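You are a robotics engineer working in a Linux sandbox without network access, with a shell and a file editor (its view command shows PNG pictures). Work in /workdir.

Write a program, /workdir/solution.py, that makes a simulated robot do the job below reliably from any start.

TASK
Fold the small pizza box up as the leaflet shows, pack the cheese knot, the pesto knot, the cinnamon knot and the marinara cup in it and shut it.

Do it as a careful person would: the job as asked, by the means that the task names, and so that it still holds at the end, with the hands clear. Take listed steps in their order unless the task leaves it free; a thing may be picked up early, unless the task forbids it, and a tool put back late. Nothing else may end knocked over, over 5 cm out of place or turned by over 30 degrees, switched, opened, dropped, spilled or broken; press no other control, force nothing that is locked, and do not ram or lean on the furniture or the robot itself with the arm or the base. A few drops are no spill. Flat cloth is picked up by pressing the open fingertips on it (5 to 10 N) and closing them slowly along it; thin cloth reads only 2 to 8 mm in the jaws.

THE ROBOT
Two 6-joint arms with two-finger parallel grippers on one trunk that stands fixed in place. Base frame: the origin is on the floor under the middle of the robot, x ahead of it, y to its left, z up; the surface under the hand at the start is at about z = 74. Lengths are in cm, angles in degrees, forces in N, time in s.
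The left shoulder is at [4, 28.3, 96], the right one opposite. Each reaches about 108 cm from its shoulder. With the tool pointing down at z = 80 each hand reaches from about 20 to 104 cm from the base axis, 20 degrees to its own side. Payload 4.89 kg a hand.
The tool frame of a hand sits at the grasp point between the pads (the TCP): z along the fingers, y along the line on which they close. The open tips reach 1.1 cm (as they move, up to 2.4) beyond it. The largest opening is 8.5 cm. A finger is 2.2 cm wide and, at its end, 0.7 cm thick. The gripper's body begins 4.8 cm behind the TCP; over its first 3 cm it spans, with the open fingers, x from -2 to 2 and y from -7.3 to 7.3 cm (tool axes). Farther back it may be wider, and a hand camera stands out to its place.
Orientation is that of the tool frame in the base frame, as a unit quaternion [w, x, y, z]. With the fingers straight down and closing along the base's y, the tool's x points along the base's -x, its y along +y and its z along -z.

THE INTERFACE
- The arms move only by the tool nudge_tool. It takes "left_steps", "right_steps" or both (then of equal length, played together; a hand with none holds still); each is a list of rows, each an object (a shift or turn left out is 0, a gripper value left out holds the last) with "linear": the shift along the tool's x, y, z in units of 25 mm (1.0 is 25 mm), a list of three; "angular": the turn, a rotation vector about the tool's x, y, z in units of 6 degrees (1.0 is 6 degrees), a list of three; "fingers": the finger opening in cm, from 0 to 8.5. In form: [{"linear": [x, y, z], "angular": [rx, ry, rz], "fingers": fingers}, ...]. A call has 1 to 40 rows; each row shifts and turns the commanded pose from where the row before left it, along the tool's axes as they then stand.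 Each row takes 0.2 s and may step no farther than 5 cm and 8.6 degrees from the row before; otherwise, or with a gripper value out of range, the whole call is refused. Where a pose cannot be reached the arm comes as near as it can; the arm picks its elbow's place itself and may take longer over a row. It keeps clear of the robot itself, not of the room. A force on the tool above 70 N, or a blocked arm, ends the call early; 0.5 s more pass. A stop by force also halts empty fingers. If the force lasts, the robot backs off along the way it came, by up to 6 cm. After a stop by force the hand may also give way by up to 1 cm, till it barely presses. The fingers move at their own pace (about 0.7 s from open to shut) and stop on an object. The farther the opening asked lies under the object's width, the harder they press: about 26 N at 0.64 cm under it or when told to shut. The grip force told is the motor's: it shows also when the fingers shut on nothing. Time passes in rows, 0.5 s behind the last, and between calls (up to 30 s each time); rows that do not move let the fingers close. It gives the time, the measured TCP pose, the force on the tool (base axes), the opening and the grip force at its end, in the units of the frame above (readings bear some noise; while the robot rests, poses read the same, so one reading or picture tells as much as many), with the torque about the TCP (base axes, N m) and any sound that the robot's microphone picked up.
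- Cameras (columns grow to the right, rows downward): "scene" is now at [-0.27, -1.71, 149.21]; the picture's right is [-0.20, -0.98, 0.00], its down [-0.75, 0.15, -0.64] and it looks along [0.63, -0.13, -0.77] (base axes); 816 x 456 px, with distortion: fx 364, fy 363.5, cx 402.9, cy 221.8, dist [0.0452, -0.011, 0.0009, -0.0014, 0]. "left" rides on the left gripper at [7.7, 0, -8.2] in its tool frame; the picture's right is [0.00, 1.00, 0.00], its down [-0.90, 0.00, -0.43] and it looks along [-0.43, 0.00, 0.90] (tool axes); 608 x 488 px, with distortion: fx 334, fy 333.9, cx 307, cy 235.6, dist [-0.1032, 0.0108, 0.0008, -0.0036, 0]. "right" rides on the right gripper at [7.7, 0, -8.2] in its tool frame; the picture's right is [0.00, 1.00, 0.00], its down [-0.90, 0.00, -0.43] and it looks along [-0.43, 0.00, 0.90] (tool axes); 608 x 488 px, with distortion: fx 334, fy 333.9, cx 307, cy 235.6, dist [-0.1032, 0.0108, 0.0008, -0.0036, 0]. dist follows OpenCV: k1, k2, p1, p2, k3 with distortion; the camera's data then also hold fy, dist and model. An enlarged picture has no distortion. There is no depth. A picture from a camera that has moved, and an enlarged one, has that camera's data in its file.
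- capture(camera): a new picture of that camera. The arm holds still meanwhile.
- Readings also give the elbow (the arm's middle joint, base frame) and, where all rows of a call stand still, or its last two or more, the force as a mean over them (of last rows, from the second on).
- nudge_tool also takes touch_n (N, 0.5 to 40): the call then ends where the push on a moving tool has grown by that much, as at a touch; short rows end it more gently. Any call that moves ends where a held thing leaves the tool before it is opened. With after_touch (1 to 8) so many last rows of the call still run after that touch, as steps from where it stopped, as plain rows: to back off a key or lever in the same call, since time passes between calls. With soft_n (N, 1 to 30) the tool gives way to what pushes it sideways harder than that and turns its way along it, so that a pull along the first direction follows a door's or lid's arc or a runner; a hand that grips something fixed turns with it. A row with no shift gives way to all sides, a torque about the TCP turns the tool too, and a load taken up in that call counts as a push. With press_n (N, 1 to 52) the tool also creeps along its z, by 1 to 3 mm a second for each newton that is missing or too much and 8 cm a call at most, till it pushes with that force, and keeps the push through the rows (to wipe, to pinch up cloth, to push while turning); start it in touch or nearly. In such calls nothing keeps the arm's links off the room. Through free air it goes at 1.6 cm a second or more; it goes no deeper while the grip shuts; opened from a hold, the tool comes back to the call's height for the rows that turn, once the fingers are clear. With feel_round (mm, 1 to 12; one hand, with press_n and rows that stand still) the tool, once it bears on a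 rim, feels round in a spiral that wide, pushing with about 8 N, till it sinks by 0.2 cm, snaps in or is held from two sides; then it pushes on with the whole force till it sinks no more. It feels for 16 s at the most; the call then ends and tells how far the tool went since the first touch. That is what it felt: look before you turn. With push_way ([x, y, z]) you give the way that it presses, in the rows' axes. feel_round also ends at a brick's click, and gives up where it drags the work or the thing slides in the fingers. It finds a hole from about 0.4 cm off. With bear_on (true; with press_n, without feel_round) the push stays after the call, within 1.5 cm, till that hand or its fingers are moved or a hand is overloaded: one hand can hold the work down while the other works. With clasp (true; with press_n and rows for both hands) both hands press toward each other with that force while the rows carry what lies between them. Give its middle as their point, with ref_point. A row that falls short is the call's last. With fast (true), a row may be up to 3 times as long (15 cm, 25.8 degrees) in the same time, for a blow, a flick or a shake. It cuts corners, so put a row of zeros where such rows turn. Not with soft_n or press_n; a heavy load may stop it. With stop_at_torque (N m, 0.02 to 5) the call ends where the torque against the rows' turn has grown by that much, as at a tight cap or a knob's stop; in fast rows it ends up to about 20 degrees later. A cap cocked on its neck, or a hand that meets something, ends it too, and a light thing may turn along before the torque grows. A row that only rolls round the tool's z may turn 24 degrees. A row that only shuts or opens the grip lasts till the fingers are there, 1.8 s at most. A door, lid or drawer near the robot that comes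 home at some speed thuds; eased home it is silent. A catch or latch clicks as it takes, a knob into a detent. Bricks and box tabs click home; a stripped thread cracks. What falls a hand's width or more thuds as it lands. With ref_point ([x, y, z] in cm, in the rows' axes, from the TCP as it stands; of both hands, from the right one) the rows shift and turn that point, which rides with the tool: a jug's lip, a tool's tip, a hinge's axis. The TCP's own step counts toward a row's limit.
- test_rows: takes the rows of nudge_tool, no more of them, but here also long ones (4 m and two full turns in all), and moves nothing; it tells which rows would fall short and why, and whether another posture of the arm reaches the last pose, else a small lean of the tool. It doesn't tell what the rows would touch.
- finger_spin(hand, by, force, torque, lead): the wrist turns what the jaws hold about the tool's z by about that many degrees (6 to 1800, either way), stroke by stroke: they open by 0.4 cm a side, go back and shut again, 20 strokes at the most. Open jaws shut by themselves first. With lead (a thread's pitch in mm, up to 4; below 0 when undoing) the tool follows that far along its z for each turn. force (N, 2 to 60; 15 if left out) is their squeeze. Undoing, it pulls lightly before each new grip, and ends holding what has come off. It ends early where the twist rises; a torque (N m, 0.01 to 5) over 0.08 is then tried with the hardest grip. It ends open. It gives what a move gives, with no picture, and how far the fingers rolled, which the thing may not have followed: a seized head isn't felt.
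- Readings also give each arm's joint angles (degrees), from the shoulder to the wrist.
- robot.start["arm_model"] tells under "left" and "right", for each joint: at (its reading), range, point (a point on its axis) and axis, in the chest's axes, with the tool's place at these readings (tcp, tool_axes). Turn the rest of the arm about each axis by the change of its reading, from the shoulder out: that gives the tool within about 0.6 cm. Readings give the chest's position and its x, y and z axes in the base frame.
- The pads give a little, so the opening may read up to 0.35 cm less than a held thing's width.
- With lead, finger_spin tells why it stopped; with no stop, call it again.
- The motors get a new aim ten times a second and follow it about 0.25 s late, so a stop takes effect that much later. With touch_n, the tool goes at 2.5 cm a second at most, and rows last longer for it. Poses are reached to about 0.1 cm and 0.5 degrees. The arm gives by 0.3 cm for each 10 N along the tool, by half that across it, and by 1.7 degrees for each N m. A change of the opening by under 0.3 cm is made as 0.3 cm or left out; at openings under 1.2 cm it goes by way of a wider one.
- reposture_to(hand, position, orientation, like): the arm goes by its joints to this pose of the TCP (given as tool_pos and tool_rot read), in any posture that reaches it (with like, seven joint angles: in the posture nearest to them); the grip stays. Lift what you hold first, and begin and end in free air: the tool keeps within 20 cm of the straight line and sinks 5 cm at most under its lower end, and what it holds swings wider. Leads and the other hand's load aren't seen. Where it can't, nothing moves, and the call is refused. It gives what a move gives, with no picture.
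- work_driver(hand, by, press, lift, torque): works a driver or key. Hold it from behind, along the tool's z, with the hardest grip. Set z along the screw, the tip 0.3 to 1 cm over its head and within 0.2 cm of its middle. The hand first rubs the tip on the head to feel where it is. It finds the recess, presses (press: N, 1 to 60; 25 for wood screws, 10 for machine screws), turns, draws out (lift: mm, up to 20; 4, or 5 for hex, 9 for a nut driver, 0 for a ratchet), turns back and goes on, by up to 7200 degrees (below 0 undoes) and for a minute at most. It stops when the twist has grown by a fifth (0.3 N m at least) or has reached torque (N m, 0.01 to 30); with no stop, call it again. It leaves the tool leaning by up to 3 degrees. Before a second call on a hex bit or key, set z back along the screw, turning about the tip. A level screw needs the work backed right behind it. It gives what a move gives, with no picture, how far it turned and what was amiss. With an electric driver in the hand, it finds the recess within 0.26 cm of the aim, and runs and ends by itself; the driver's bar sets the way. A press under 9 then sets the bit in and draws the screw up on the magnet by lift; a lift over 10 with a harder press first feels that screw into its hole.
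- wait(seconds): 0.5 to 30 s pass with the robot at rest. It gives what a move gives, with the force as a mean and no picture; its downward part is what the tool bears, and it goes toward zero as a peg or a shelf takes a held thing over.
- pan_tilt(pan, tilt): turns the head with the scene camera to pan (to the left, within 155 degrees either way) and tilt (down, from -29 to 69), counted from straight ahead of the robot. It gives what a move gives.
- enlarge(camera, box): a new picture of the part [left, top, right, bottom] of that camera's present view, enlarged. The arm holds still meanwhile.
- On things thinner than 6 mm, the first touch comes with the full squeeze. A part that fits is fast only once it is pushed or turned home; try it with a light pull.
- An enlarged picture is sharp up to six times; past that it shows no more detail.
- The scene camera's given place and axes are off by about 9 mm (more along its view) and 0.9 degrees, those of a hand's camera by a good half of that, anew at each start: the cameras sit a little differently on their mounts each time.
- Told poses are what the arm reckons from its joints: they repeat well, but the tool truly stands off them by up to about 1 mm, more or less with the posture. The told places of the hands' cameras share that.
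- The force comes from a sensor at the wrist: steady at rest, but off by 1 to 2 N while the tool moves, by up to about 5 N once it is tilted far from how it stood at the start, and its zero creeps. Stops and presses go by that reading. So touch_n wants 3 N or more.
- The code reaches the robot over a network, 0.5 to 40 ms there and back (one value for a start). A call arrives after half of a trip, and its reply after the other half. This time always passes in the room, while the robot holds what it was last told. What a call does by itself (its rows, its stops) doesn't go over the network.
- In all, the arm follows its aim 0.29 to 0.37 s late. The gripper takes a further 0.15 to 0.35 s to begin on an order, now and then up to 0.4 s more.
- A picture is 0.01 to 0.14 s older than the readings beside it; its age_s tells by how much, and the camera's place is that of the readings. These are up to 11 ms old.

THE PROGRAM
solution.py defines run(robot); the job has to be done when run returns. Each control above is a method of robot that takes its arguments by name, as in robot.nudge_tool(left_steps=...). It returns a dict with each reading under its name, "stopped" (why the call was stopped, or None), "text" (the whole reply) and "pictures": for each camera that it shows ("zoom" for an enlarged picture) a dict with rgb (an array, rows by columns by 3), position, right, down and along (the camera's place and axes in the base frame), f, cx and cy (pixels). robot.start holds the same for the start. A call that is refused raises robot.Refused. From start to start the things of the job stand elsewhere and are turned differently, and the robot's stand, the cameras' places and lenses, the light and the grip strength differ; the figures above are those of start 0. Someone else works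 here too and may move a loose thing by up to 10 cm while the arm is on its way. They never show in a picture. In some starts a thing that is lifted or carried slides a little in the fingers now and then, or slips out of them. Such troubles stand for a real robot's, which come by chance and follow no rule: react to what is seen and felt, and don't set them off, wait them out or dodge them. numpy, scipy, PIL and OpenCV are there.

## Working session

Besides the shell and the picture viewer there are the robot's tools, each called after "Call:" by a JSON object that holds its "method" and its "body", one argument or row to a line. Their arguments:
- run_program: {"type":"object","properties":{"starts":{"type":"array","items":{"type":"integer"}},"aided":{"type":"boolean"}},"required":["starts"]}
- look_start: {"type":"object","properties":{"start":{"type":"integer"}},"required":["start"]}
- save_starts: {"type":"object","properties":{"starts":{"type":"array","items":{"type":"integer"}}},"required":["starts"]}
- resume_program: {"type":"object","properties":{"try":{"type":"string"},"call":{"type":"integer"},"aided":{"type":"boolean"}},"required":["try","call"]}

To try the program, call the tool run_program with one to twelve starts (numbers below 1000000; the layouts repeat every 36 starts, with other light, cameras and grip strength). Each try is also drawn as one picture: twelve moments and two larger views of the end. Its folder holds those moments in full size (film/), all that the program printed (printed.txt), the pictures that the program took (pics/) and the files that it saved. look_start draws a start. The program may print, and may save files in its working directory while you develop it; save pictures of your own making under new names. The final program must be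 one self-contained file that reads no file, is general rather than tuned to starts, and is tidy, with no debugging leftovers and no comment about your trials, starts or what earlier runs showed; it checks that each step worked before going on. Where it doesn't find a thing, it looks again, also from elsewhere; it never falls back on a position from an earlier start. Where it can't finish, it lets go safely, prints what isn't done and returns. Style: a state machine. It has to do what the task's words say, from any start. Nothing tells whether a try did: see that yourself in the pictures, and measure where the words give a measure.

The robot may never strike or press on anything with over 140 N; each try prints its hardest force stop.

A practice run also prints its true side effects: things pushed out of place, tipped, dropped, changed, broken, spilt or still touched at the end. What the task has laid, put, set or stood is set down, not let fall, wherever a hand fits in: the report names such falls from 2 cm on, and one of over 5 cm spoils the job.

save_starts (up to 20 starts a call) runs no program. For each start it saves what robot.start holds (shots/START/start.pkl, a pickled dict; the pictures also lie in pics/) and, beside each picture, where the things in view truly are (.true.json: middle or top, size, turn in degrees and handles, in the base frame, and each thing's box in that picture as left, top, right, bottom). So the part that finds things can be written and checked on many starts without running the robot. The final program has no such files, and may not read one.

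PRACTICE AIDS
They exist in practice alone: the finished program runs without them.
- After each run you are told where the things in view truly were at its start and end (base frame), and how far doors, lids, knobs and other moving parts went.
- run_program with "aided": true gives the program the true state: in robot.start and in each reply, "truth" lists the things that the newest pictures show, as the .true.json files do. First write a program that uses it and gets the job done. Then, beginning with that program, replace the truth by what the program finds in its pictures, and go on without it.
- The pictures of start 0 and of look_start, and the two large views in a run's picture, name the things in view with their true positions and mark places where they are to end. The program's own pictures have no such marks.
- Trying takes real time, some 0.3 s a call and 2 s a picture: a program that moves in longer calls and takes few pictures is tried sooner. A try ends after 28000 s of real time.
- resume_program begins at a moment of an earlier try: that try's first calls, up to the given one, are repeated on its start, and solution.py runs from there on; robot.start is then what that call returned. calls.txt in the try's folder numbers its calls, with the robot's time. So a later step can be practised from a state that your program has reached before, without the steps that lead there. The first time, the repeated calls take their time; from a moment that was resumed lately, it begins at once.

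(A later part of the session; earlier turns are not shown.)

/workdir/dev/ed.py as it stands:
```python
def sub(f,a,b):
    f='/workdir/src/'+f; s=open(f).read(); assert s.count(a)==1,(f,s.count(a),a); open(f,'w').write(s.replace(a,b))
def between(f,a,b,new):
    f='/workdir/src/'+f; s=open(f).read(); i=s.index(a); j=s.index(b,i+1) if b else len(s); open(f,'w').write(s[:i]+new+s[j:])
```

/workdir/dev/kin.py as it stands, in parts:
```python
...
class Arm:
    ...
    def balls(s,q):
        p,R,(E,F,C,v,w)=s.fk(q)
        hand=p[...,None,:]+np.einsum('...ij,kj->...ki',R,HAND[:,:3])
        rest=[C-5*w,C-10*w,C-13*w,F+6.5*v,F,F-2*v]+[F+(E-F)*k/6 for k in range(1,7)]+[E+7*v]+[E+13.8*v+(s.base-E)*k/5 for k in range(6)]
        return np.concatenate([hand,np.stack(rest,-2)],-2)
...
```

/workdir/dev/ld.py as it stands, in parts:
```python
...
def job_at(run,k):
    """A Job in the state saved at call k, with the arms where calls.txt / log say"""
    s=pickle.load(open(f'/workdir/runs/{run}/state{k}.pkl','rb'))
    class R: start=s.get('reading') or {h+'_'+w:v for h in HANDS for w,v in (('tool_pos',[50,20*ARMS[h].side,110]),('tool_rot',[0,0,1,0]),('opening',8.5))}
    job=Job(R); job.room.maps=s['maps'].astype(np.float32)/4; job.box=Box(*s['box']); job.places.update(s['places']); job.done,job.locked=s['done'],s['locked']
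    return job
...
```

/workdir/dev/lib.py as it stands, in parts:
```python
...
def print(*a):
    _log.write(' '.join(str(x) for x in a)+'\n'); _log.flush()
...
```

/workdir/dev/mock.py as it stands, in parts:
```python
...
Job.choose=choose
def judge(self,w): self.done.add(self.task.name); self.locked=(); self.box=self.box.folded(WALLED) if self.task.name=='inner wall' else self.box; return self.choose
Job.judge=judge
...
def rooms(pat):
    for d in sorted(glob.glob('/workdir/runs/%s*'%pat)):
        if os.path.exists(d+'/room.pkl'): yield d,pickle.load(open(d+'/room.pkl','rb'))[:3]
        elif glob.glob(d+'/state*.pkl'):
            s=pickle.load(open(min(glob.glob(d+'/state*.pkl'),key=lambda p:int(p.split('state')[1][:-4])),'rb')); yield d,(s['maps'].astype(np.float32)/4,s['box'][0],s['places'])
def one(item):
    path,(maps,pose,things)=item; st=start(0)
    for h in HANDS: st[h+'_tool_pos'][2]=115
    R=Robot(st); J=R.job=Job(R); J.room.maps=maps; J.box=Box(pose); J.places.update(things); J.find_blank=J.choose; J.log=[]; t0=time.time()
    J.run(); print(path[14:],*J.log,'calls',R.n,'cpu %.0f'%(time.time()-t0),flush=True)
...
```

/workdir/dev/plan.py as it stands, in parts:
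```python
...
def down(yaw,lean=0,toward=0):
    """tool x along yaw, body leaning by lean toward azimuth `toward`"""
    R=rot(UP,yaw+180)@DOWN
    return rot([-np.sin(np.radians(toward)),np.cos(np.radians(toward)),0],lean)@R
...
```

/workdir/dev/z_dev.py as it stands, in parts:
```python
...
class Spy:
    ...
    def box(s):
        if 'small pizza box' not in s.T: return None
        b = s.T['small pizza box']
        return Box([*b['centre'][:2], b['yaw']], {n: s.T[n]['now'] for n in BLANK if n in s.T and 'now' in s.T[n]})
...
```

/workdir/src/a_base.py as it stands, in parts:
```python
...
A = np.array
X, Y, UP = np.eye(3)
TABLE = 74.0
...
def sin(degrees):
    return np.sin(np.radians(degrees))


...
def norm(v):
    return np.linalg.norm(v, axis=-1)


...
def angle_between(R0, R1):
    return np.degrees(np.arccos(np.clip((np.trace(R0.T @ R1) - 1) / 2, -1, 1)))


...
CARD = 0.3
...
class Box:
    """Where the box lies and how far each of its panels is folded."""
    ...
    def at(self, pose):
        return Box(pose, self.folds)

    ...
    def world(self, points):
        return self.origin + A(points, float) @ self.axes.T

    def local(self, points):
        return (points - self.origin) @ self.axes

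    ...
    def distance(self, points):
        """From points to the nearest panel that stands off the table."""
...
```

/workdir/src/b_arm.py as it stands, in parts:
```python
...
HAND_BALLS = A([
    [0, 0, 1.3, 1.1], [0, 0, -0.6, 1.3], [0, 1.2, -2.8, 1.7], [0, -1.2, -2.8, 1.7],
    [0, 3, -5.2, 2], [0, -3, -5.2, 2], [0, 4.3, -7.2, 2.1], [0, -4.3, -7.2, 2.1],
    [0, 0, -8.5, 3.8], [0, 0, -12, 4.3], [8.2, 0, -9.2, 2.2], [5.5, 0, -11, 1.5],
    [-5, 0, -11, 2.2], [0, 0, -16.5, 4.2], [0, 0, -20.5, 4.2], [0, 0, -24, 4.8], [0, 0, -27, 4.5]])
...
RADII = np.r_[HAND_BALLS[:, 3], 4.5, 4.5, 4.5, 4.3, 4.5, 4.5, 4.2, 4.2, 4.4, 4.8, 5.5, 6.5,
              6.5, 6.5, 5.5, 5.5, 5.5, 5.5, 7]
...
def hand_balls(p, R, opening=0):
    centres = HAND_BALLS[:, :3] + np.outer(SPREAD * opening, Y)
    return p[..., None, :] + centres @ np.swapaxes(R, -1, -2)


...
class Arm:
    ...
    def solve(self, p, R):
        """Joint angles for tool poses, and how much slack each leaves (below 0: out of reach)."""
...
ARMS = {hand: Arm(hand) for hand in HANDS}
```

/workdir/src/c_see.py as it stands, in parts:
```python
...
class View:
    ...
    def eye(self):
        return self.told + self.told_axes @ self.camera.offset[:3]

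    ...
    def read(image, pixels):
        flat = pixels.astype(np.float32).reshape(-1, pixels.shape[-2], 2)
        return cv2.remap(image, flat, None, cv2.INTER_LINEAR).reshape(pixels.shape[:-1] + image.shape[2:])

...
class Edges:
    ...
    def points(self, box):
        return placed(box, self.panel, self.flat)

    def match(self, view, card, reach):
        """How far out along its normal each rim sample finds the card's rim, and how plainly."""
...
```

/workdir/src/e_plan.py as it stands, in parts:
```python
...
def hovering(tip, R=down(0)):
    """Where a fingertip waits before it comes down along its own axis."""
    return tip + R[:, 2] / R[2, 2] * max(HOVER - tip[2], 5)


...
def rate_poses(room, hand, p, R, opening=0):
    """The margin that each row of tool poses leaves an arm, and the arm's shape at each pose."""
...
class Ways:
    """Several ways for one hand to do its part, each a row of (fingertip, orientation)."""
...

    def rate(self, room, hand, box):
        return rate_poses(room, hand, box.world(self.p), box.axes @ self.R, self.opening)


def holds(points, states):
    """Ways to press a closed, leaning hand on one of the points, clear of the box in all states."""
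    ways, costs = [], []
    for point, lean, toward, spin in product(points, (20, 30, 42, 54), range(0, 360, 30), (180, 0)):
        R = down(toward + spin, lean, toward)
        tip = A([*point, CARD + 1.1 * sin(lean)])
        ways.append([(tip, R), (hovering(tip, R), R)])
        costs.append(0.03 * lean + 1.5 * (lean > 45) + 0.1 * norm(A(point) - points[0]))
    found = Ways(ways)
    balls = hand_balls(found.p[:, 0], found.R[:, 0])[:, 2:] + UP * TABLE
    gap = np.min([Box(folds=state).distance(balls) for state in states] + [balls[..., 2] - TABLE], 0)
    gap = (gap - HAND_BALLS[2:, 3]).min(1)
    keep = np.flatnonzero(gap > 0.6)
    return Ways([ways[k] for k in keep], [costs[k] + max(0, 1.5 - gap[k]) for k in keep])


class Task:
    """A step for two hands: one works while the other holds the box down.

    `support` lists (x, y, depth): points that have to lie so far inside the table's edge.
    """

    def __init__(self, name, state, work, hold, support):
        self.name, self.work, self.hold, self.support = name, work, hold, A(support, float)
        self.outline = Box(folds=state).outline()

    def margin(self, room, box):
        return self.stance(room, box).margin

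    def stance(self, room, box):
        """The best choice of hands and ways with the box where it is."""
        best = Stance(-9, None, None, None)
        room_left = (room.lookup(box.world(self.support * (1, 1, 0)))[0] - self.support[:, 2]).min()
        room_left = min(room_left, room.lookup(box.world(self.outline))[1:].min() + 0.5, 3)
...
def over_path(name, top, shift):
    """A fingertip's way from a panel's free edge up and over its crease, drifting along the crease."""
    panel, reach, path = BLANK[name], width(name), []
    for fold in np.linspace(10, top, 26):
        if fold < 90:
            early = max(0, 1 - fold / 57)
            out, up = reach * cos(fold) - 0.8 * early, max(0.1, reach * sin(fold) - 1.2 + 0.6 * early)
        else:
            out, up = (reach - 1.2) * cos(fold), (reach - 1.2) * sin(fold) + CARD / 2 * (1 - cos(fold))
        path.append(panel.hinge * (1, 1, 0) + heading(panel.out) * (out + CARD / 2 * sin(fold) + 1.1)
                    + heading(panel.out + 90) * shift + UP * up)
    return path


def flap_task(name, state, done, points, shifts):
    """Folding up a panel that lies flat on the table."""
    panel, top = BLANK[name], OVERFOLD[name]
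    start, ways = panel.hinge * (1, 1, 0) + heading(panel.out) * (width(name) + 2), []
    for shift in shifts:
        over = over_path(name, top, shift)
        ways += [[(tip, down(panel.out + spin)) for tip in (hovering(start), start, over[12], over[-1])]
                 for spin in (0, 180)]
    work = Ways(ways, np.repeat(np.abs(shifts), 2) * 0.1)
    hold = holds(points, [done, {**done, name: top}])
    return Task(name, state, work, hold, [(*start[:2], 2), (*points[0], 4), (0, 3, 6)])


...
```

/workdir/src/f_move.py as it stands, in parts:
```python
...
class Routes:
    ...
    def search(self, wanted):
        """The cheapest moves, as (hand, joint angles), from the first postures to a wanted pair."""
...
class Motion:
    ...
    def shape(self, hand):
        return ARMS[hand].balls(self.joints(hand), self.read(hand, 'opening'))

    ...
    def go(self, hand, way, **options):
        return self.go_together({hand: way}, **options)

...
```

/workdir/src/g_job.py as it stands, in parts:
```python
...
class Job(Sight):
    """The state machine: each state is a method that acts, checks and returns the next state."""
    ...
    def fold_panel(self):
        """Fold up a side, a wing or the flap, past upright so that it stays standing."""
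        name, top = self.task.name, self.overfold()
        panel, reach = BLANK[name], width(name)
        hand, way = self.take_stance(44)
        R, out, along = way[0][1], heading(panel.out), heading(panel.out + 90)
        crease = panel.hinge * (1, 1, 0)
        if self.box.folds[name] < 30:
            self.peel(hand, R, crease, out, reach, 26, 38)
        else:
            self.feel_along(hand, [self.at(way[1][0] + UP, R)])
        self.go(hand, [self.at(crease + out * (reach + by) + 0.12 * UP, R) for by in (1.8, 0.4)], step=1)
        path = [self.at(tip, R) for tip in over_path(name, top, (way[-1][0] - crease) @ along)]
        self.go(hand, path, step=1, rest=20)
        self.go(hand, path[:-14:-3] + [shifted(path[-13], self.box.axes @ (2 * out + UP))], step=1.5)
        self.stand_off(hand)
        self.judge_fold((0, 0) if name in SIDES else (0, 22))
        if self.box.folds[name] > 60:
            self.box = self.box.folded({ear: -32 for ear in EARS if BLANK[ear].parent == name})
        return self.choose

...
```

```bash
cd /workdir && sed -n '/== \[276\]/,/== \[3[0-9][0-9]\]/p' runs/065_start254/log.txt | cut -c1-215 | head -44; echo; sed -n '/== \[295\]/,/fold panel:/p' runs/065_start290/log.txt | cut -c1-150; ls runs/065_start290/film | head -20; sed -n '311,314p' runs/065_start290/calls.txt | cut -c1-400
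```

```text
== [276] t=666.4 fold_panel left wing box [  33.62  -31.19 -154.6 ]
  [278] t=670.9 l n18 tip [-4.7  12.71 11.95] F [-1.19 -0.65 -1.8 ] op 0.0 gf 25.9 | [  33.7  -31.1 -155. ] WT=93 RS=90 RW=91 RBE=92 LS=90 LFE=90 LBE=92
  [279] t=672.5 r n5 tip [-15.    25.55  12.1 ] F [0.22 0.23 0.6 ] op 0.0 gf 24.7 | [  33.7  -31.1 -155. ] FLAP=69 RS=90 RW=91 RBE=92 LS=90 LBE=92
 ~ [281] locate err [-0.04  0.11  0.25] 
  [282] t=680.4 l n6 tip [ 3.09 25.46  2.4 ] F [-1.76 -1.16 -2.5 ] op 0.0 gf 25.9 | [  33.7  -31.1 -155. ] FLAP=69 RS=90 RW=91 RBE=92 LS=90 LBE=92
  [283] t=682.3 l n8 tip [ 3.07 25.63  1.8 ] F [-1.43 -2.09 -1.6 ] op 0.0 gf 25.8 the left forearm leant on something, up to 32 N hardest press of base, trunk or arm so far: 31 N stopped in row 7 (left hand): the fo
  [284] t=684.0 l n7 tip [ 3.08 25.5   2.01] F [ 0.22 -1.87  1.9 ] op 0.0 gf 23.0 the left forearm leant on something, up to 81 N hardest press of base, trunk or arm so far: 81 N stopped in row 7 (left hand): the ar
!! fold panel: stopped in row 7 (left hand): the arm was blocked; the commanded pose is now the measured one
  [285] t=686.2 l n8 tip [-4.25 12.91 11.95] F [-0.83 -1.05 -2.  ] op 0.0 gf 25.9 the left forearm leant on something, up to 28 N hardest press of base, trunk or arm so far: 81 N | [  34.9  -30.3 -157. ] FLAP=69 RS=
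  [286] t=687.5 l n3 tip [-4.56 12.27 12.47] F [-1.75 -1.83 -2.  ] op 0.0 gf 25.8 hardest press of base, trunk or arm so far: 81 N | [  34.9  -30.3 -157. ] WT=90 FLAP=69 RS=90 RW=91 RBE=92 LS=89 LBE=92
  [287] t=690.8 l n13 tip [-19.21 -27.77  37.71] F [-0.31 -0.19  0.3 ] op 0.0 gf 25.7 hardest press of base, trunk or arm so far: 81 N | [  34.9  -30.3 -157. ] FLAP=69 RW=91 RBE=92 LS=89 LBE=92
  [288] t=692.8 r n7 tip [-4.13  6.96 25.57] F [-0.1   0.49  0.5 ] op 8.52 gf 0.0 hardest press of base, trunk or arm so far: 81 N | [  34.9  -30.3 -157. ] FW=89 WT=90 IW=89 RS=90 RBE=92 LS=89 LFE=90 LBE=92
 ~ [289] inspect err [ 0.01  0.09 -0.31] LW 0/1
== [288] t=692.8 fold_panel left wing box [  34.93  -30.39 -157.31]
  [290] t=695.0 r n7 tip [-15.16  25.45  11.95] F [0.08 0.18 0.3 ] op 0.0 gf 25.8 hardest press of base, trunk or arm so far: 81 N | [  34.9  -30.3 -157. ] FLAP=69 RW=91 RBE=92 LS=89 LBE=92
  [291] t=698.4 l n13 tip [-4.41 12.61 12.03] F [-0.82 -1.18 -1.3 ] op 0.0 gf 25.9 hardest press of base, trunk or arm so far: 81 N | [  34.9  -30.3 -157. ] FLAP=69 RS=90 RW=91 RBE=92 LS=89 LBE=92
 ~ [293] locate err [-0.03  0.08 -0.33] 
  [294] t=706.2 l n6 tip [ 2.96 25.52  2.32] F [-1.85 -1.83 -1.2 ] op 0.0 gf 25.8 hardest press of base, trunk or arm so far: 81 N | [  34.9  -30.3 -157. ] FLAP=69 RS=90 RW=91 RBE=92 LS=89 LBE=92
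  [295] t=708.5 l n8 tip [ 2.95 25.65  1.45] F [-1.13 -1.15 -0.9 ] op 0.0 gf 25.5 the left forearm leant on something, up to 39 N hardest press of base, trunk or arm so far: 81 N stopped in row 8 (left hand): the fo
  [296] t=710.1 l n7 tip [ 2.76 25.68  1.61] F [-2.26 -1.77 -2.  ] op 0.0 gf 25.5 the left forearm leant on something, up to 81 N hardest press of base, trunk or arm so far: 81 N stopped in row 6 (left hand): the ar
!! fold panel: stopped in row 6 (left hand): the arm was blocked; the commanded pose is now the measured one
  [297] t=712.3 l n8 tip [-4.58 12.37 12.03] F [-0.5 -1.2 -1.8] op 0.0 gf 26.1 the left forearm leant on something, up to 9 N hardest press of base, trunk or arm so far: 81 N | [  35.5  -29.8 -159. ] FLAP=69 RS=90 R
  [298] t=713.5 r n3 tip [-15.15  25.43  12.5 ] F [-0.18  0.08  0.3 ] op 0.0 gf 25.6 hardest press of base, trunk or arm so far: 81 N | [  35.5  -29.8 -159. ] FLAP=69 RS=90 RW=91 RBE=92 LS=89 LBE=92
  [299] t=716.8 l n13 tip [-16.78 -28.29  37.75] F [ 0.82 -0.12 -0.3 ] op 0.0 gf 25.8 hardest press of base, trunk or arm so far: 81 N | [  35.5  -29.8 -159. ] FLAP=69 RW=91 RBE=92 LS=89 LBE=92
  [300] t=718.8 r n7 tip [-4.14  7.05 25.55] F [-0.05  0.13  0.4 ] op 8.52 gf 0.1 hardest press of base, trunk or arm so far: 81 N | [  35.5  -29.8 -159. ] FW=89 WT=90 IW=90 RS=90 RBE=92 LS=89 LFE=90 LBE=92
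 ~ [301] inspect err [-0.03  0.13  0.42] LW 0/1
== [300] t=718.8 slide_box  box [  35.58  -29.91 -158.58]

== [295] t=715.7 fold_panel left wing box [  50.8   -76.51 -357.63]
  [297] t=718.1 l n8 tip [ 3.01 35.55 11.97] F [-0.16  0.91  1.6 ] op 0.0 gf 27.8 | [ 51.  -76.4   2. ] WT=93 FLAP=69 RW=92 RBE=93 LS=90 LBE=93
  [298] t=720.1 r n7 tip [-15.03  25.43  12.11] F [ 0.29 -0.21 -0.1 ] op 0.0 gf 29.1 | [ 51.  -76.4   2. ] FLAP=69 RW=92 RBE=93 LS=90 LBE=93
 ~ [300] locate err [-0.08 -0.01  0.45] 
  [301] t=725.7 l n4 tip [ 3.   29.02  2.04] F [-0.39  0.22  0.7 ] op 0.0 gf 27.8 | [ 51.  -76.4   2. ] FLAP=69 RS=90 RW=92 RBE=93 LS=90 LBE=93
  [302] t=727.6 l n8 tip [ 3.05 28.95  0.79] F [-0.28  0.41  2.3 ] op 0.0 gf 26.2 stopped in row 7 (left hand): the force on the tool changed by as mu
  [303] t=729.6 l n7 tip [ 3.04 28.99  0.72] F [-4.6  -2.31 41.2 ] op 0.0 gf 26.2 | [ 51.  -76.4   2. ] FLAP=69 RS=90 RW=92 RBE=93 LS=90 LBE=93
  [304] t=734.8 r n5 tip [-15.06  25.54   0.66] F [-0.02 -0.5   0.  ] op 0.0 gf 29.3 | [ 51.  -76.4   2. ] FLAP=69 RS=90 RW=92 RBE=93 LS=90 LBE=93
  [305] t=736.1 r n3 tip [-15.07  25.55   0.65] F [ 0.09 -0.2  -0.3 ] op 0.0 gf 28.9 | [ 51.  -76.4   2. ] FLAP=69 RS=90 RW=92 RBE=93 LS=90 LBE=93
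  [306] t=737.1 r n2 tip [-14.53  25.53   0.03] F [ 0.28 -0.51  0.1 ] op 0.0 gf 29.1 | [ 51.  -76.4   2. ] FLAP=69 RS=90 RW=92 RBE=93 LS=90 LBE=93
  [307] t=740.3 r n13 tip [-13.67  25.5    0.06] F [-18.83  -2.6    4.2 ] op 0.0 gf 25.8 | [ 51.5 -76.3   3. ] FLAP=69 RS=90 RW=92 RBE=93 LS=90 LBE=93
  [308] t=742.0 r n5 tip [-13.36  25.48   0.07] F [-23.56  -3.2    4.6 ] op 0.0 gf 25.8 | [ 52.  -76.2   3. ] FLAP=69 RS=90 RW=92 RBE=93 LS=90 LBE=93
  [309] t=743.2 r n3 tip [-13.3   25.47   0.05] F [-24.84  -5.14   4.7 ] op 0.0 gf 26.3 | [ 52.1 -76.2   3. ] FLAP=69 RS=90 RW=92 RBE=93 LS=90 LBE=93
  [310] t=746.0 r n11 tip [-12.64  25.52   2.29] F [-0.5  -0.08 -0.3 ] op 0.0 gf 28.9 | [ 52.2 -76.2   3. ] FLAP=69 RS=90 RW=92 RBE=93 LS=90 LW=4 LBE=
  [311] t=747.5 r n4 tip [-14.96  25.57   0.26] F [ 0.27 -0.61  0.4 ] op 0.0 gf 28.7 | [ 52.2 -76.2   3. ] FLAP=69 RS=90 RW=92 RBE=93 LS=90 LW=4 LBE=9
  [312] t=748.5 r n2 tip [-14.54  25.48   0.03] F [-1.1  -0.05  5.1 ] op 0.0 gf 28.7 | [ 52.2 -76.2   3. ] FLAP=69 RS=90 RW=92 RBE=93 LS=90 LW=4 LBE=9
  [313] t=749.8 r n14 tip [-14.23  25.4    0.01] F [ 0.96 -0.84  5.5 ] op 0.0 gf 29.3 stopped in row 4 (right hand): the force on the tool passed its 
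!! fold panel: stopped in row 4 (right hand): the force on the tool passed its limit at 70 N (the readings are from after the stop); the commanded pos
00_0s.png
01_40s.png
02_82s.png
03_127s.png
04_191s.png
05_274s.png
06_389s.png
07_541s.png
08_740s.png
09_872s.png
10_1021s.png
11_1159s.png
311 747.5 s nudge_tool
312 748.5 s nudge_tool
313 749.8 s nudge_tool
314 751.8 s nudge_tool
```

```bash
cd /workdir && echo "force stops:"; grep -l "passed its limit" runs/0[4-6]*/log.txt | tr '\n' ' '; echo; echo "leant:"; for f in $(grep -l "leant on\|hardest press" runs/0[4-6]*/log.txt); do echo $f $(grep -o "the [a-z ]* leant on something, up to [0-9]* N" $f | sort -t' ' -k9,9n | tail -1) $(grep -o "arm so far: [0-9]* N" $f | tail -1); done; ls runs/0[4-6]*/log.txt | wc -l; sed -n '/== \[256\]/,/fold panel:/p' runs/065_start255/log.txt | cut -c1-290 | sed 's/| \[.*//' | sed -n '1,4p;$!{h;d}' ; grep -B2 "fell short" runs/065_start255/log.txt | cut -c1-300
```

```text
force stops:
runs/041_start30/log.txt runs/042_start30/log.txt runs/043_start30/log.txt runs/046_start5/log.txt runs/046_start9/log.txt runs/050_start34/log.txt runs/051_start102/log.txt runs/051_start103/log.txt runs/051_start75/log.txt runs/051_start81/log.txt runs/055_start102/log.txt runs/065_start261/log.txt runs/065_start283/log.txt runs/065_start290/log.txt 
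leant:
runs/065_start254/log.txt the left forearm leant on something, up to 81 N arm so far: 81 N
101
== [256] t=600.1 fold_panel flap box [ 44.21 -64.68   3.32]
  [258] t=606.0 r n25 tip [-4.07 19.03 12.  ] F [-0.11 -0.19  0.8 ] op 0.0 gf 18.4 
  [259] t=608.0 l n7 tip [-0.05 39.31 11.96] F [-0.32 -0.28  0.5 ] op 0.0 gf 18.5 
 ~ [261] locate err [ 0.11 -0.1   0.51] 
  [276] t=647.7 r n4 tip [-0.14 19.24  1.45] F [-0.21 -0.09  0.1 ] op 0.0 gf 18.4 | [ 44.  -64.8   3. ] FLAP=69 RS=90 RW=91 RBE=93 LS=91 LBE=93
  [277] t=648.7 r n6 tip [-0.27 19.25  1.64] F [-0.31 -0.18  0.  ] op 0.0 gf 18.1 right hand out of reach, approached as far as the arm can: row 2 (row 2: the arm would meet the robot's body; short by 2.8 cm and 0.0 degrees) | [ 44.  -64.8   3. ] FLAP=69 RS=90 RW=91 RBE=93 LS=91 LBE=93
!! fold panel: an arm fell short of its pose
```

View /workdir/runs/065_start290/film/08_740s.png

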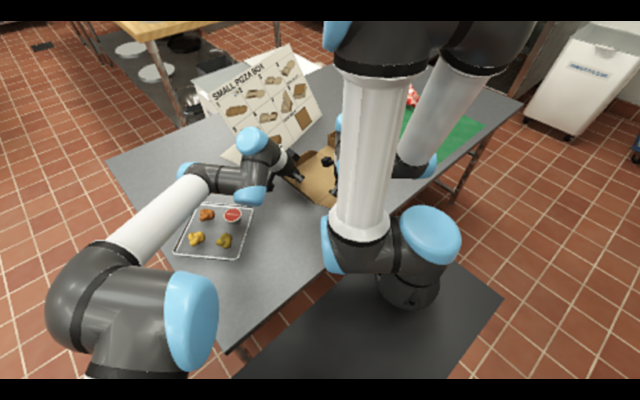

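```bash
cd /workdir && cat > dev/fs.py <<'EOF'
exec(open('/workdir/dev/ld.py').read())
for f in sorted(glob.glob('runs/0[4-9]*/log.txt')):
    head=None
    for l in open(f):
        if l.startswith('== ['): head=l
        if 'passed its limit' in l and l.startswith('  ['):
            m=re.match(r'\s*\[(\d+)\] t=\S+ (\w) n(\d+) tip \[([^\]]*)\]',l); tip=A(m[4].split(),float)
            pose=A(re.search(r'box \[([^\]]*)\]',head)[1].split(),float); h='left' if m[2]=='l' else 'right'
            w=Box(pose).world(tip); print(f[5:-8],m[1],h,re.search(r'\d (\w+ [a-z ]*) box',head)[1],'tip',tip,'world',w.round(0),'radius %.0f'%norm((w-ARMS[h].base)[:2]),re.search(r'row \d+ \(\w+',l)[0],'of',m[3])
EOF
python3 dev/fs.py
```

```text
041_start30 68 right fold_panel right side tip [16.15  0.07  0.18] world [ 29. -58.  74.] radius 28 row 4 (right of 4
042_start30 423 right fold_panel left wing tip [-14.93  25.5    0.05] world [ 35. -38.  74.] radius 29 row 6 (right of 6
042_start30 438 right fold_panel left wing tip [-15.11  25.47   0.11] world [ 35. -38.  74.] radius 29 row 6 (right of 6
042_start30 439 left fold_panel left wing tip [ 3.12 28.87  0.71] world [ 53. -39.  75.] radius 94 row 2 (right of 3Traceback (most recent call last):
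  File "/workdir/dev/fs.py", line 8, in <module>
    pose=A(re.search(r'box \[([^\]]*)\]',head)[1].split(),float); h='left' if m[2]=='l' else 'right'
           ~~~~~~~~~^^^^^^^^^^^^^^^^^^^^^^^^^^
    return _compile(pattern, flags).search(string)
           ~~~~~~~~~~~~~~~~~~~~~~~~~~~~~~~^^^^^^^^
TypeError: expected string or bytes-like object, got 'NoneType'
```

```bash
cd /workdir && sed -i "s/if 'passed its limit' in l and l.startswith('  \['):/if 'passed its limit' in l and l.startswith('  [') and head:/; s/re.search(r'row \\\\d+ \\\\(\\\\w+',l)\[0\]/l[l.find('stopped in'):][11:30]/" dev/fs.py && python3 dev/fs.py | cut -c1-170; grep -B3 -A1 "passed its limit" runs/051_start102/log.txt runs/055_start102/log.txt runs/051_start75/log.txt -h | grep "^  " | cut -c1-130
```

```text
041_start30 68 right fold_panel right side tip [16.15  0.07  0.18] world [ 29. -58.  74.] radius 28 row 4 (right hand): of 4
042_start30 423 right fold_panel left wing tip [-14.93  25.5    0.05] world [ 35. -38.  74.] radius 29 row 6 (right hand): of 6
042_start30 438 right fold_panel left wing tip [-15.11  25.47   0.11] world [ 35. -38.  74.] radius 29 row 6 (right hand): of 6
042_start30 439 left fold_panel left wing tip [ 3.12 28.87  0.71] world [ 53. -39.  75.] radius 94 row 2 (right hand): of 3
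046_start5 73 right fold_panel left side tip [-15.14   0.14   0.3 ] world [ 82. -13.  74.] radius 81 row 6 (left hand):  of 6
046_start5 95 right fold_panel left side tip [-15.12   0.26   0.4 ] world [ 82. -14.  74.] radius 81 row 3 (left hand):  of 40
046_start9 339 right fold_panel left wing tip [-13.77  25.46   0.05] world [ 36. -47.  74.] radius 31 row 6 (right hand): of 6
050_start34 37 right fold_panel left side tip [-15.06   0.08   0.16] world [ 83. -13.  74.] radius 82 row 6 (left hand):  of 6
051_start102 330 right fold_panel left wing tip [-13.81  25.47   0.05] world [ 37. -41.  74.] radius 31 row 6 (right hand): of 6
051_start102 345 right fold_panel left wing tip [-13.69  25.47   0.03] world [ 37. -41.  74.] radius 31 row 6 (right hand): of 6
051_start103 313 right fold_panel left wing tip [-14.68  25.5    0.03] world [ 36. -39.  74.] radius 30 row 1 (right hand): of 1
051_start75 300 right fold_panel left wing tip [-13.84  25.47   0.03] world [ 39. -39.  74.] radius 33 row 5 (right hand): of 6
051_start75 315 right fold_panel left wing tip [-13.65  25.48   0.04] world [ 39. -39.  74.] radius 33 row 6 (right hand): of 6
051_start81 192 left crease_front front wall tip [  0.02 -21.05   0.05] world [ 36. -33.  74.] radius 80 row 4 (right hand): of 40
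065_start261 296 right fold_panel left wing tip [-13.77  24.42   0.04] world [ 37. -49.  74.] radius 31 row 4 (right hand): of 40
065_start283 310 right fold_panel left wing tip [-13.61  22.99   0.01] world [ 39. -50.  74.] radius 34 row 5 (right hand): of 40
065_start290 313 right fold_panel left wing tip [-14.23  25.4    0.01] world [ 36. -52.  74.] radius 31 row 4 (right hand): of 14
  [327] t=786.4 r n5 tip [-14.97  25.44   0.62] F [-0.94  0.75 -0.4 ] op 0.0 gf 12.6 | [ 49.1 -67.3  -3. ] FLAP=85 RW=93 RBE=95 LS
  [328] t=787.7 r n3 tip [-14.96  25.44   0.63] F [-0.63  0.57 -0.2 ] op 0.0 gf 12.4 | [ 49.1 -67.3  -3. ] FLAP=85 RW=93 RBE=95 LS
  [329] t=788.8 r n2 tip [-14.6   25.57   0.06] F [-0.7   0.07 -0.9 ] op 0.0 gf 12.7 | [ 49.1 -67.3  -3. ] FLAP=85 RW=93 RBE=95 LS
  [330] t=790.3 r n6 tip [-13.81  25.47   0.05] F [-0.29 -0.11 -0.5 ] op 0.0 gf 12.5 stopped in row 6 (right hand): the force on t
  [331] t=792.2 r n6 tip [-13.68  25.49  12.  ] F [-0.49 -0.22 -1.2 ] op 0.0 gf 13.1 | [ 50.  -67.3  -2. ] FLAP=85 RW=93 RBE=95 LS
  [342] t=816.9 r n5 tip [-14.93  25.47   0.57] F [-0.42  0.58 -0.6 ] op 0.0 gf 19.1 | [ 50.  -67.3  -2. ] FLAP=85 RW=93 RBE=95 LS
  [343] t=818.2 r n3 tip [-14.94  25.46   0.57] F [-0.6  -0.02 -0.7 ] op 0.0 gf 19.3 | [ 50.  -67.3  -2. ] FLAP=85 RW=93 RBE=95 LS
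  [344] t=819.2 r n2 tip [-14.59  25.53   0.05] F [-0.51  0.28 -0.2 ] op 0.0 gf 19.6 | [ 50.  -67.3  -2. ] FLAP=85 RW=93 RBE=95 LS
  [345] t=820.9 r n6 tip [-13.69  25.47   0.03] F [-1.01  0.36 -0.7 ] op 0.0 gf 19.7 stopped in row 6 (right hand): the force on t
  [346] t=822.8 r n6 tip [-13.49  25.57  12.02] F [-0.51  0.18 -1.5 ] op 0.0 gf 19.0 | [ 51.1 -67.3  -1. ] FLAP=85 RW=93 RBE=95 LS
  [297] t=717.3 r n5 tip [-15.01  25.49   0.63] F [ 0.32 -0.   -0.2 ] op 0.0 gf 19.3 | [ 44.  -67.8 -18. ] FLAP=69 RW=92 RBE=92 LS
  [298] t=718.6 r n3 tip [-15.02  25.48   0.61] F [ 0.32 -0.   -0.2 ] op 0.0 gf 19.4 | [ 44.  -67.8 -18. ] FLAP=69 RW=92 RBE=92 LS
  [299] t=719.7 r n2 tip [-14.53  25.5    0.08] F [0.54 0.28 0.2 ] op 0.0 gf 19.1 | [ 44.  -67.8 -18. ] FLAP=69 RW=92 RBE=92 LS=91
  [300] t=721.1 r n6 tip [-13.84  25.47   0.03] F [0.51 0.06 0.2 ] op 0.0 gf 19.2 stopped in row 5 (right hand): the force on the 
  [301] t=723.0 r n6 tip [-13.82  25.48  11.95] F [ 0.51  0.06 -0.2 ] op 0.0 gf 19.6 | [ 44.5 -67.9 -17. ] FLAP=69 RW=92 RBE=92 LS
  [312] t=747.9 r n4 tip [-14.97  25.43   0.58] F [0.01 0.32 0.2 ] op 0.0 gf 20.3 | [ 44.5 -67.8 -17. ] FLAP=69 RW=92 RBE=92 LS=91
  [313] t=749.1 r n3 tip [-14.98  25.43   0.57] F [-0.25  0.13 -0.1 ] op 0.0 gf 20.0 | [ 44.5 -67.8 -17. ] FLAP=69 RW=92 RBE=92 LS
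  [314] t=750.2 r n2 tip [-14.58  25.51   0.03] F [0.08 0.76 0.1 ] op 0.0 gf 20.1 | [ 44.5 -67.8 -17. ] FLAP=69 RW=92 RBE=92 LS=91
  [315] t=751.9 r n6 tip [-13.65  25.48   0.04] F [-2.09  1.03  4.4 ] op 0.0 gf 20.0 stopped in row 6 (right hand): the force on t
  [316] t=754.0 l n7 tip [ 3.2  36.21 12.23] F [ 1.15 -1.01 -0.8 ] op 0.0 gf 18.7 | [ 45.5 -67.9 -16. ] FLAP=69 RW=92 RBE=92 LS=91
```

```bash
cd /workdir && cat > dev/fs2.py <<'EOF'
exec(open('/workdir/dev/ld.py').read())
rows=[]
for f in sorted(glob.glob('runs/04[6-9]*/log.txt')+glob.glob('runs/0[5-9]*/log.txt')):
    for blk in open(f).read().split('\n== [')[1:]:
        head=blk.split('\n')[0]
        if 'fold_panel' not in head and 'crease' not in head: continue
        pose=A(re.search(r'box \[([^\]]*)\]',head)[1].split(),float); low=[]
        for m in re.finditer(r'\] t=\S+ (\w) n(\d+) tip \[([^\]]*)\] F \[([^\]]*)\]',blk):
            tip=A(m[3].split(),float); h='left' if m[1]=='l' else 'right'
            if tip[2]<0.25: low.append((norm((Box(pose).world(tip)-ARMS[h].base)[:2]),float(m[4].split()[2])))
        if low: rows.append((min(low)[0],max(x[1] for x in low),'passed its limit' in blk and 'row 6 (left' not in blk and 'row 3 (left' not in blk,f[5:-8],head.split(' box')[0].split(' ',3)[3]))
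rows.sort()
for lo,hi in ((0,30),(30,32),(32,34),(34,36),(36,38),(38,41),(41,45),(45,55),(55,70),(70,120)):
    r=[x for x in rows if lo<=x[0]<hi]; print(lo,hi,len(r),'stops',sum(x[2] for x in r),'maxFz',np.round(np.percentile([x[1] for x in r],[50,100]),0) if r else '')
EOF
python3 dev/fs2.py; python3 - <<'EOF'
exec(open('/workdir/dev/ld.py').read())
j=job_at('065_start254',276); t=[t for g in j.groups for t in g if t.name=='left wing'][0]
m,w,way,hold=t.stance(j.room,j.box); print(m,w)
p=j.at(*hold[0]); q,s=ARMS['left'].solve(p.p,p.R); b=ARMS['left'].balls(q); print(q,s, 'lean',angle_between(down(0)@np.eye(3),down(0))*0+np.degrees(np.arccos(-p.R[2,2])))
print(np.c_[np.arange(36),j.box.local(b),RADII,j.box.distance(b)-RADII][13:25].round(1))
j=job_at('065_start255',256); t=[t for g in j.groups for t in g if t.name=='flap'][0]
m,w,way,hold=t.stance(j.room,j.box); print(m,w)
for k in (0,1):
    p=j.at(*hold[k]); q,s=ARMS['right'].solve(p.p,p.R); b=ARMS['right'].balls(q); own=(norm(b[:20,None]-b[29:])-RADII[:20,None]-RADII[29:]); print(q,s,own.min(),np.unravel_index(own.argmin(),own.shape),p.p)
EOF
```

```text
0 30 13 stops 3 maxFz [ 6. 10.]
30 32 21 stops 3 maxFz [ 7. 13.]
32 34 12 stops 3 maxFz [4. 9.]
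34 36 2 stops 0 maxFz [3. 6.]
36 38 0 stops 0 maxFz 
38 41 0 stops 0 maxFz 
41 45 4 stops 0 maxFz [1. 2.]
45 55 32 stops 0 maxFz [1. 8.]
55 70 96 stops 0 maxFz [ 4. 10.]
70 120 200 stops 1 maxFz [2. 9.]
0.7696368422761157 right
[ 54.63  82.41  35.04 163.98  58.69 153.78] 3.7830891137682414 lean 54.0
[[ 13.   -4.6  12.3  12.3   4.2   3.5]
 [ 14.   -6.3   9.5  14.6   4.2   5.2]
 [ 15.   -7.7   7.   16.7   4.8   6.6]
 [ 16.   -8.9   4.9  18.5   4.5   8.6]
 [ 17.   -7.2   3.5  13.2   4.5   3.5]
 [ 18.   -6.6   0.1   9.5   4.5   0.4]
 [ 19.   -6.2  -1.9   7.4   4.5  -1. ]
 [ 20.  -13.4  -1.1   9.5   4.3   1.6]
 [ 21.  -19.8  -2.2   9.5   4.5   6.8]
 [ 22.  -21.7  -2.6   9.5   4.5   8.6]
 [ 23.  -18.8  -7.9  12.6   4.2   7.7]
 [ 24.  -17.7 -13.6  15.6   4.2   9.7]]
0.44999999999999996 left
[-36.8   19.19 158.78 193.53  77.27 141.63] 0.58564347367669 0.9727850116661667 (np.int64(19), np.int64(6)) [ 42.3  -45.76  76.9 ]
[-44.01 -27.12 157.23 143.97  75.44 134.45] 1.6495168536349425 2.345005427978256 (np.int64(19), np.int64(5)) [ 38.19 -46.    88.23]
```

```bash
cd /workdir && cat > /tmp/e.py <<'EOF'
exec(open('/workdir/dev/ed.py').read())
between('e_plan.py','    def rate(self, room, hand, box):','class Task:','''    def rate(self, room, hand, box):
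        """As `rate_poses`; a way that scrapes the table with a tightly folded arm is a last resort."""
        margin, balls = rate_poses(room, hand, box.world(self.p), box.axes @ self.R, self.opening)
        cramped = norm((box.world(self.tips) - ARMS[hand].base)[..., :2]) < 37
        return np.minimum(margin, np.where(cramped & (self.tips[..., 2] < 0.5), 0.8, 9).min(-1)), balls


class Holds(Ways):
    """Ways to press a closed, leaning hand on one of the points, clear of the box in all states."""
    WRIST = slice(17, 25)

    def __init__(self, points, states):
        self.shapes, ways, costs = [Box(folds=state) for state in states], [], []
        for point, lean, toward, spin in product(points, (20, 30, 42, 54), range(0, 360, 30), (180, 0)):
            R = down(toward + spin, lean, toward)
            tip = A([*point, CARD + 1.1 * sin(lean)])
            ways.append([(tip, R), (hovering(tip, R), R), ((tip + hovering(tip, R)) / 2, R)])
            costs.append(0.03 * lean + 1.5 * (lean > 45) + 0.1 * norm(A(point) - points[0]))
        found = Ways(ways)
        balls = hand_balls(found.p[:, 0], found.R[:, 0])[:, 2:]
        gap = (np.minimum(self.distance(balls), balls[..., 2]) - HAND_BALLS[2:, 3]).min(1)
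        keep = np.flatnonzero(gap > 0.6)
        super().__init__([ways[k] for k in keep], [costs[k] + max(0, 1.5 - gap[k]) for k in keep])

    def distance(self, points):
        return np.min([shape.distance(points + TABLE * UP) for shape in self.shapes], 0)

    def rate(self, room, hand, box):
        margin, balls = super().rate(room, hand, box)
        usable = margin > 0
        if usable.any():
            gaps = self.distance(box.local(balls[usable, 0, self.WRIST])) - RADII[self.WRIST]
            margin[usable] = np.minimum(margin[usable], gaps.min(-1) - 0.3)
        return margin, balls


''')
import re
s=open('/workdir/src/e_plan.py').read(); print(s.count('hold = holds(')); open('/workdir/src/e_plan.py','w').write(s.replace('hold = holds(','hold = Holds('))
sub('e_plan.py','up and over its crease, drifting along the crease."""','up and over its crease, `shift` from its middle."""')
sub('g_job.py','''        self.go(hand, [self.at(crease + out * (reach + by) + 0.12 * UP, R) for by in (1.8, 0.4)], step=1)
        path = [self.at(tip, R) for tip in over_path(name, top, (way[-1][0] - crease) @ along)]
''','''        shift = (way[-1][0] - crease) @ along
        edge = crease + out * reach + along * shift
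        self.go(hand, [self.at(edge + out * by + UP * z, R) for by, z in ((2, 0.5), (1.8, 0.12), (0.4, 0.12))],
                step=1)
        path = [self.at(tip, R) for tip in over_path(name, top, shift)]
''')
s=open('/workdir/dev/mock.py').read()
if 'CRAMP' not in s:
    s=s.replace("def judge(self,w):","""_ts=Job.take_stance
def take_stance(self,*a,**k):
    w,way=_ts(self,*a,**k); m=self.task.stance(self.room,self.box).margin
    if any(tip[2]<0.5 and norm((self.box.world(tip)-ARMS[w].base)[:2])<35 for tip,R in way): self.log.append('CRAMP')
    if m<0.7: self.log.append('m%.1f'%m)
    return w,way
Job.take_stance=take_stance
def judge(self,w):"""); open('/workdir/dev/mock.py','w').write(s)
EOF
python3 /tmp/e.py && awk 'length>110 {print FILENAME": "FNR}' src/*.py; (OMP_NUM_THREADS=1 timeout 570 python3 dev/mock.py 065 044 045 046 047 048 049 050 051 > /tmp/mock.txt 2>&1; grep -v "calls" /tmp/mock.txt | cut -c1-200 | head -20; grep -c calls /tmp/mock.txt; grep "CRAMP\| m0" /tmp/mock.txt | sed 's/@[0-9]*//g; s/SLIDE/\//g' | cut -c1-150)
```

```text
6
src/g_job.py: 253
slide box: no hand reaches the box
slide box: no hand reaches the box
slide box: no hand reaches the box
slide box: no hand reaches the box
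slide box: no hand reaches the box
slide box: no hand reaches the box
slide box: no hand reaches the box
slide box: no hand reaches the box
slide box: no hand reaches the box
slide box: no hand reaches the box
slide box: no hand reaches the box
slide box: no hand reaches the box
slide box: no hand reaches the box
slide box: no hand reaches the box
slide box: no hand reaches the box
slide box: no hand reaches the box
slide box: no hand reaches the box
Not done: right side, right front ear, left front ear, right back ear, left back ear, front wall, inner wall, right wing, left wing, flap, lift, raise, cheese knot, pesto knot, cinnamon knot, marinara
   BAD front wall left slack -0.1 gap 1.9 [  0.   -22.05   0.2 ] ['mapstar', 'one', 'run', 'crease_front', 'go', 'go_together']
   BAD right side left slack 3.5 gap -0.0 [ -6.15 -16.11  18.19] ['take_stance', 'travel', 'travel', 'follow', 'go', 'go_together']
55
065_start259 ls rs CRAMP rbe rfe lbe / lfe fw iw rw f / lw l r ck pk ck mc / s calls 328 cpu 6
065_start261 ls / rs CRAMP / lfe rbe lbe rfe / fw / iw rw / f / lw / l r ck pk ck mc s calls 361 cpu 11
065_start262 ls m0.5 / rs rfe rbe lbe / lfe fw / iw rw f / lw l r ck pk ck mc s calls 336 cpu 7
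065_start282 / ls / rs rfe rbe / lfe lbe / fw / iw rw f m0.4 / lw / l r ck pk ck mc s calls 357 cpu 10
065_start283 ls / rs lfe rfe m0.6 / rbe lbe fw / iw rw f / lw / l r ck pk ck mc s calls 347 cpu 10
065_start290 / ls rs m0.5 lbe m0.6 / rfe lfe rbe fw iw f rw / lw / l r ck pk ck mc s calls 339 cpu 9
044_start0 rs ls m0.6 rfe rbe / lbe lfe fw / iw rw / f lw / l r ck pk ck mc s calls 337 cpu 9
044_start2 / ls rs m0.4 / rfe rbe lfe lbe / fw iw f rw / lw / l r ck pk ck mc s calls 343 cpu 14
044_start30 / ls / / rs rfe rbe / lfe lbe / fw / iw rw f m0.4 / lw / l r ck pk ck mc s calls 364 cpu 13
046_start10 ls m0.5 / rs / rfe lfe rbe lbe / fw / iw lw rw f m0.5 / l r ck pk ck mc s calls 342 cpu 11
046_start15 ls / rs lfe m0.5 rbe m0.5 lbe m0.5 / rfe fw iw / lw f rw / l r ck pk ck mc s calls 347 cpu 10
046_start17 ls / rs CRAMP rbe rfe lbe / lfe / fw / iw rw / f / lw / l r ck pk ck mc s calls 357 cpu 18
046_start9 ls / rs CRAMP rbe / lbe lfe rfe / fw / iw rw / f / lw / l r ck pk ck mc s calls 361 cpu 13
050_start34 ls rs m0.5 rfe rbe lfe lbe fw / iw lw f / rw l r ck pk ck mc s calls 327 cpu 6
051_start102 / ls / rs rfe rbe / lfe lbe / fw / iw rw f m0.6 / lw / l r ck pk ck mc s calls 357 cpu 10
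051_start103 ls / rs lfe rfe m0.6 / rbe lbe fw / iw rw f / lw / l r ck pk ck mc s calls 347 cpu 9
051_start74 / ls rs m0.5 / lfe rbe lbe rfe / fw iw f rw / lw / l r ck pk ck mc s calls 345 cpu 13
051_start79 ls rs CRAMP rbe rfe lbe / lfe fw iw f rw / lw l r ck pk ck mc / s calls 329 cpu 6
051_start81 ls / rs CRAMP rbe / lbe lfe rfe / fw / iw rw / f / lw / l r ck pk ck mc s calls 360 cpu 12
051_start82 ls m0.5 / rs rfe rbe lfe / lbe fw / iw rw f / lw l r ck pk ck mc s calls 336 cpu 8
051_start89 ls / rs CRAMP rbe rfe lbe / lfe / fw / iw rw / f lw CRAMP / l r ck pk ck mc s calls 349 cpu 26
```

```bash
cd /workdir && grep -A1 "Not done" /tmp/mock.txt | tail -1 | cut -c1-200; grep -v " s@" /tmp/mock.txt | grep calls | cut -c1-200; grep -c "no way" /tmp/mock.txt
```

```text
065_start254 SLIDE@0 ls@18 SLIDE@65 SLIDE@89 SLIDE@104 SLIDE@105 SLIDE@105 SLIDE@106 SLIDE@107 SLIDE@108 SLIDE@109 SLIDE@110 SLIDE@111 SLIDE@112 SLIDE@113 SLIDE@114 SLIDE@115 SLIDE@115 SLIDE@116 SLIDE
065_start254 SLIDE@0 ls@18 SLIDE@65 SLIDE@89 SLIDE@104 SLIDE@105 SLIDE@105 SLIDE@106 SLIDE@107 SLIDE@108 SLIDE@109 SLIDE@110 SLIDE@111 SLIDE@112 SLIDE@113 SLIDE@114 SLIDE@115 SLIDE@115 SLIDE@116 SLIDE
0
```

```bash
cd /workdir && cat > /tmp/t.py <<'EOF'
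import sys
src=open('/workdir/dev/mock.py').read().split('import multiprocessing')[0]; exec(src)
_ps=plan_slides
def plan_slides(room,box,path):
    out=_ps(room,box,path); print(box.pose,'->',path[-1],len(path),path[1]-path[0],[(h[0],len(p)) for h,p,R in out[:4]])
    return out
Job.TROUBLES=1
for r in rooms('065_start254'): one(r)
EOF
OMP_NUM_THREADS=1 python3 /tmp/t.py | cut -c1-250
```

```text
[  48.23  -68.28 -137.28] -> [  42.23  -59.28 -137.28] 5 [-3.  0.  0.] [('r', 5), ('r', 5), ('r', 5), ('r', 5)]
[  41.44  -60.02 -137.28] -> [ 41.44 -57.02  22.72] 18 [ 0. -3.  0.] [('r', 11), ('r', 9), ('r', 10), ('r', 6)]
[ 29.44 -69.02 -47.28] -> [ 35.44 -60.02   2.72] 6 [ 0.  0. 10.] [('r', 2), ('r', 2)]
[ 29.44 -69.02 -37.28] -> [ 35.44 -60.02   2.72] 5 [ 0.  0. 10.] []
slide box: no hand reaches the box
[ 29.44 -69.02 -37.28] -> [ 35.44 -60.02   2.72] 5 [ 0.  0. 10.] []
slide box: no hand reaches the box
Not done: right side, right front ear, left front ear, right back ear, left back ear, front wall, inner wall, right wing, left wing, flap, lift, raise, cheese knot, pesto knot, cinnamon knot, marinara cup, shut
065_start254 SLIDE@0 ls@18 SLIDE@65 SLIDE@89 SLIDE@104 SLIDE@105 calls 43 cpu 5
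```

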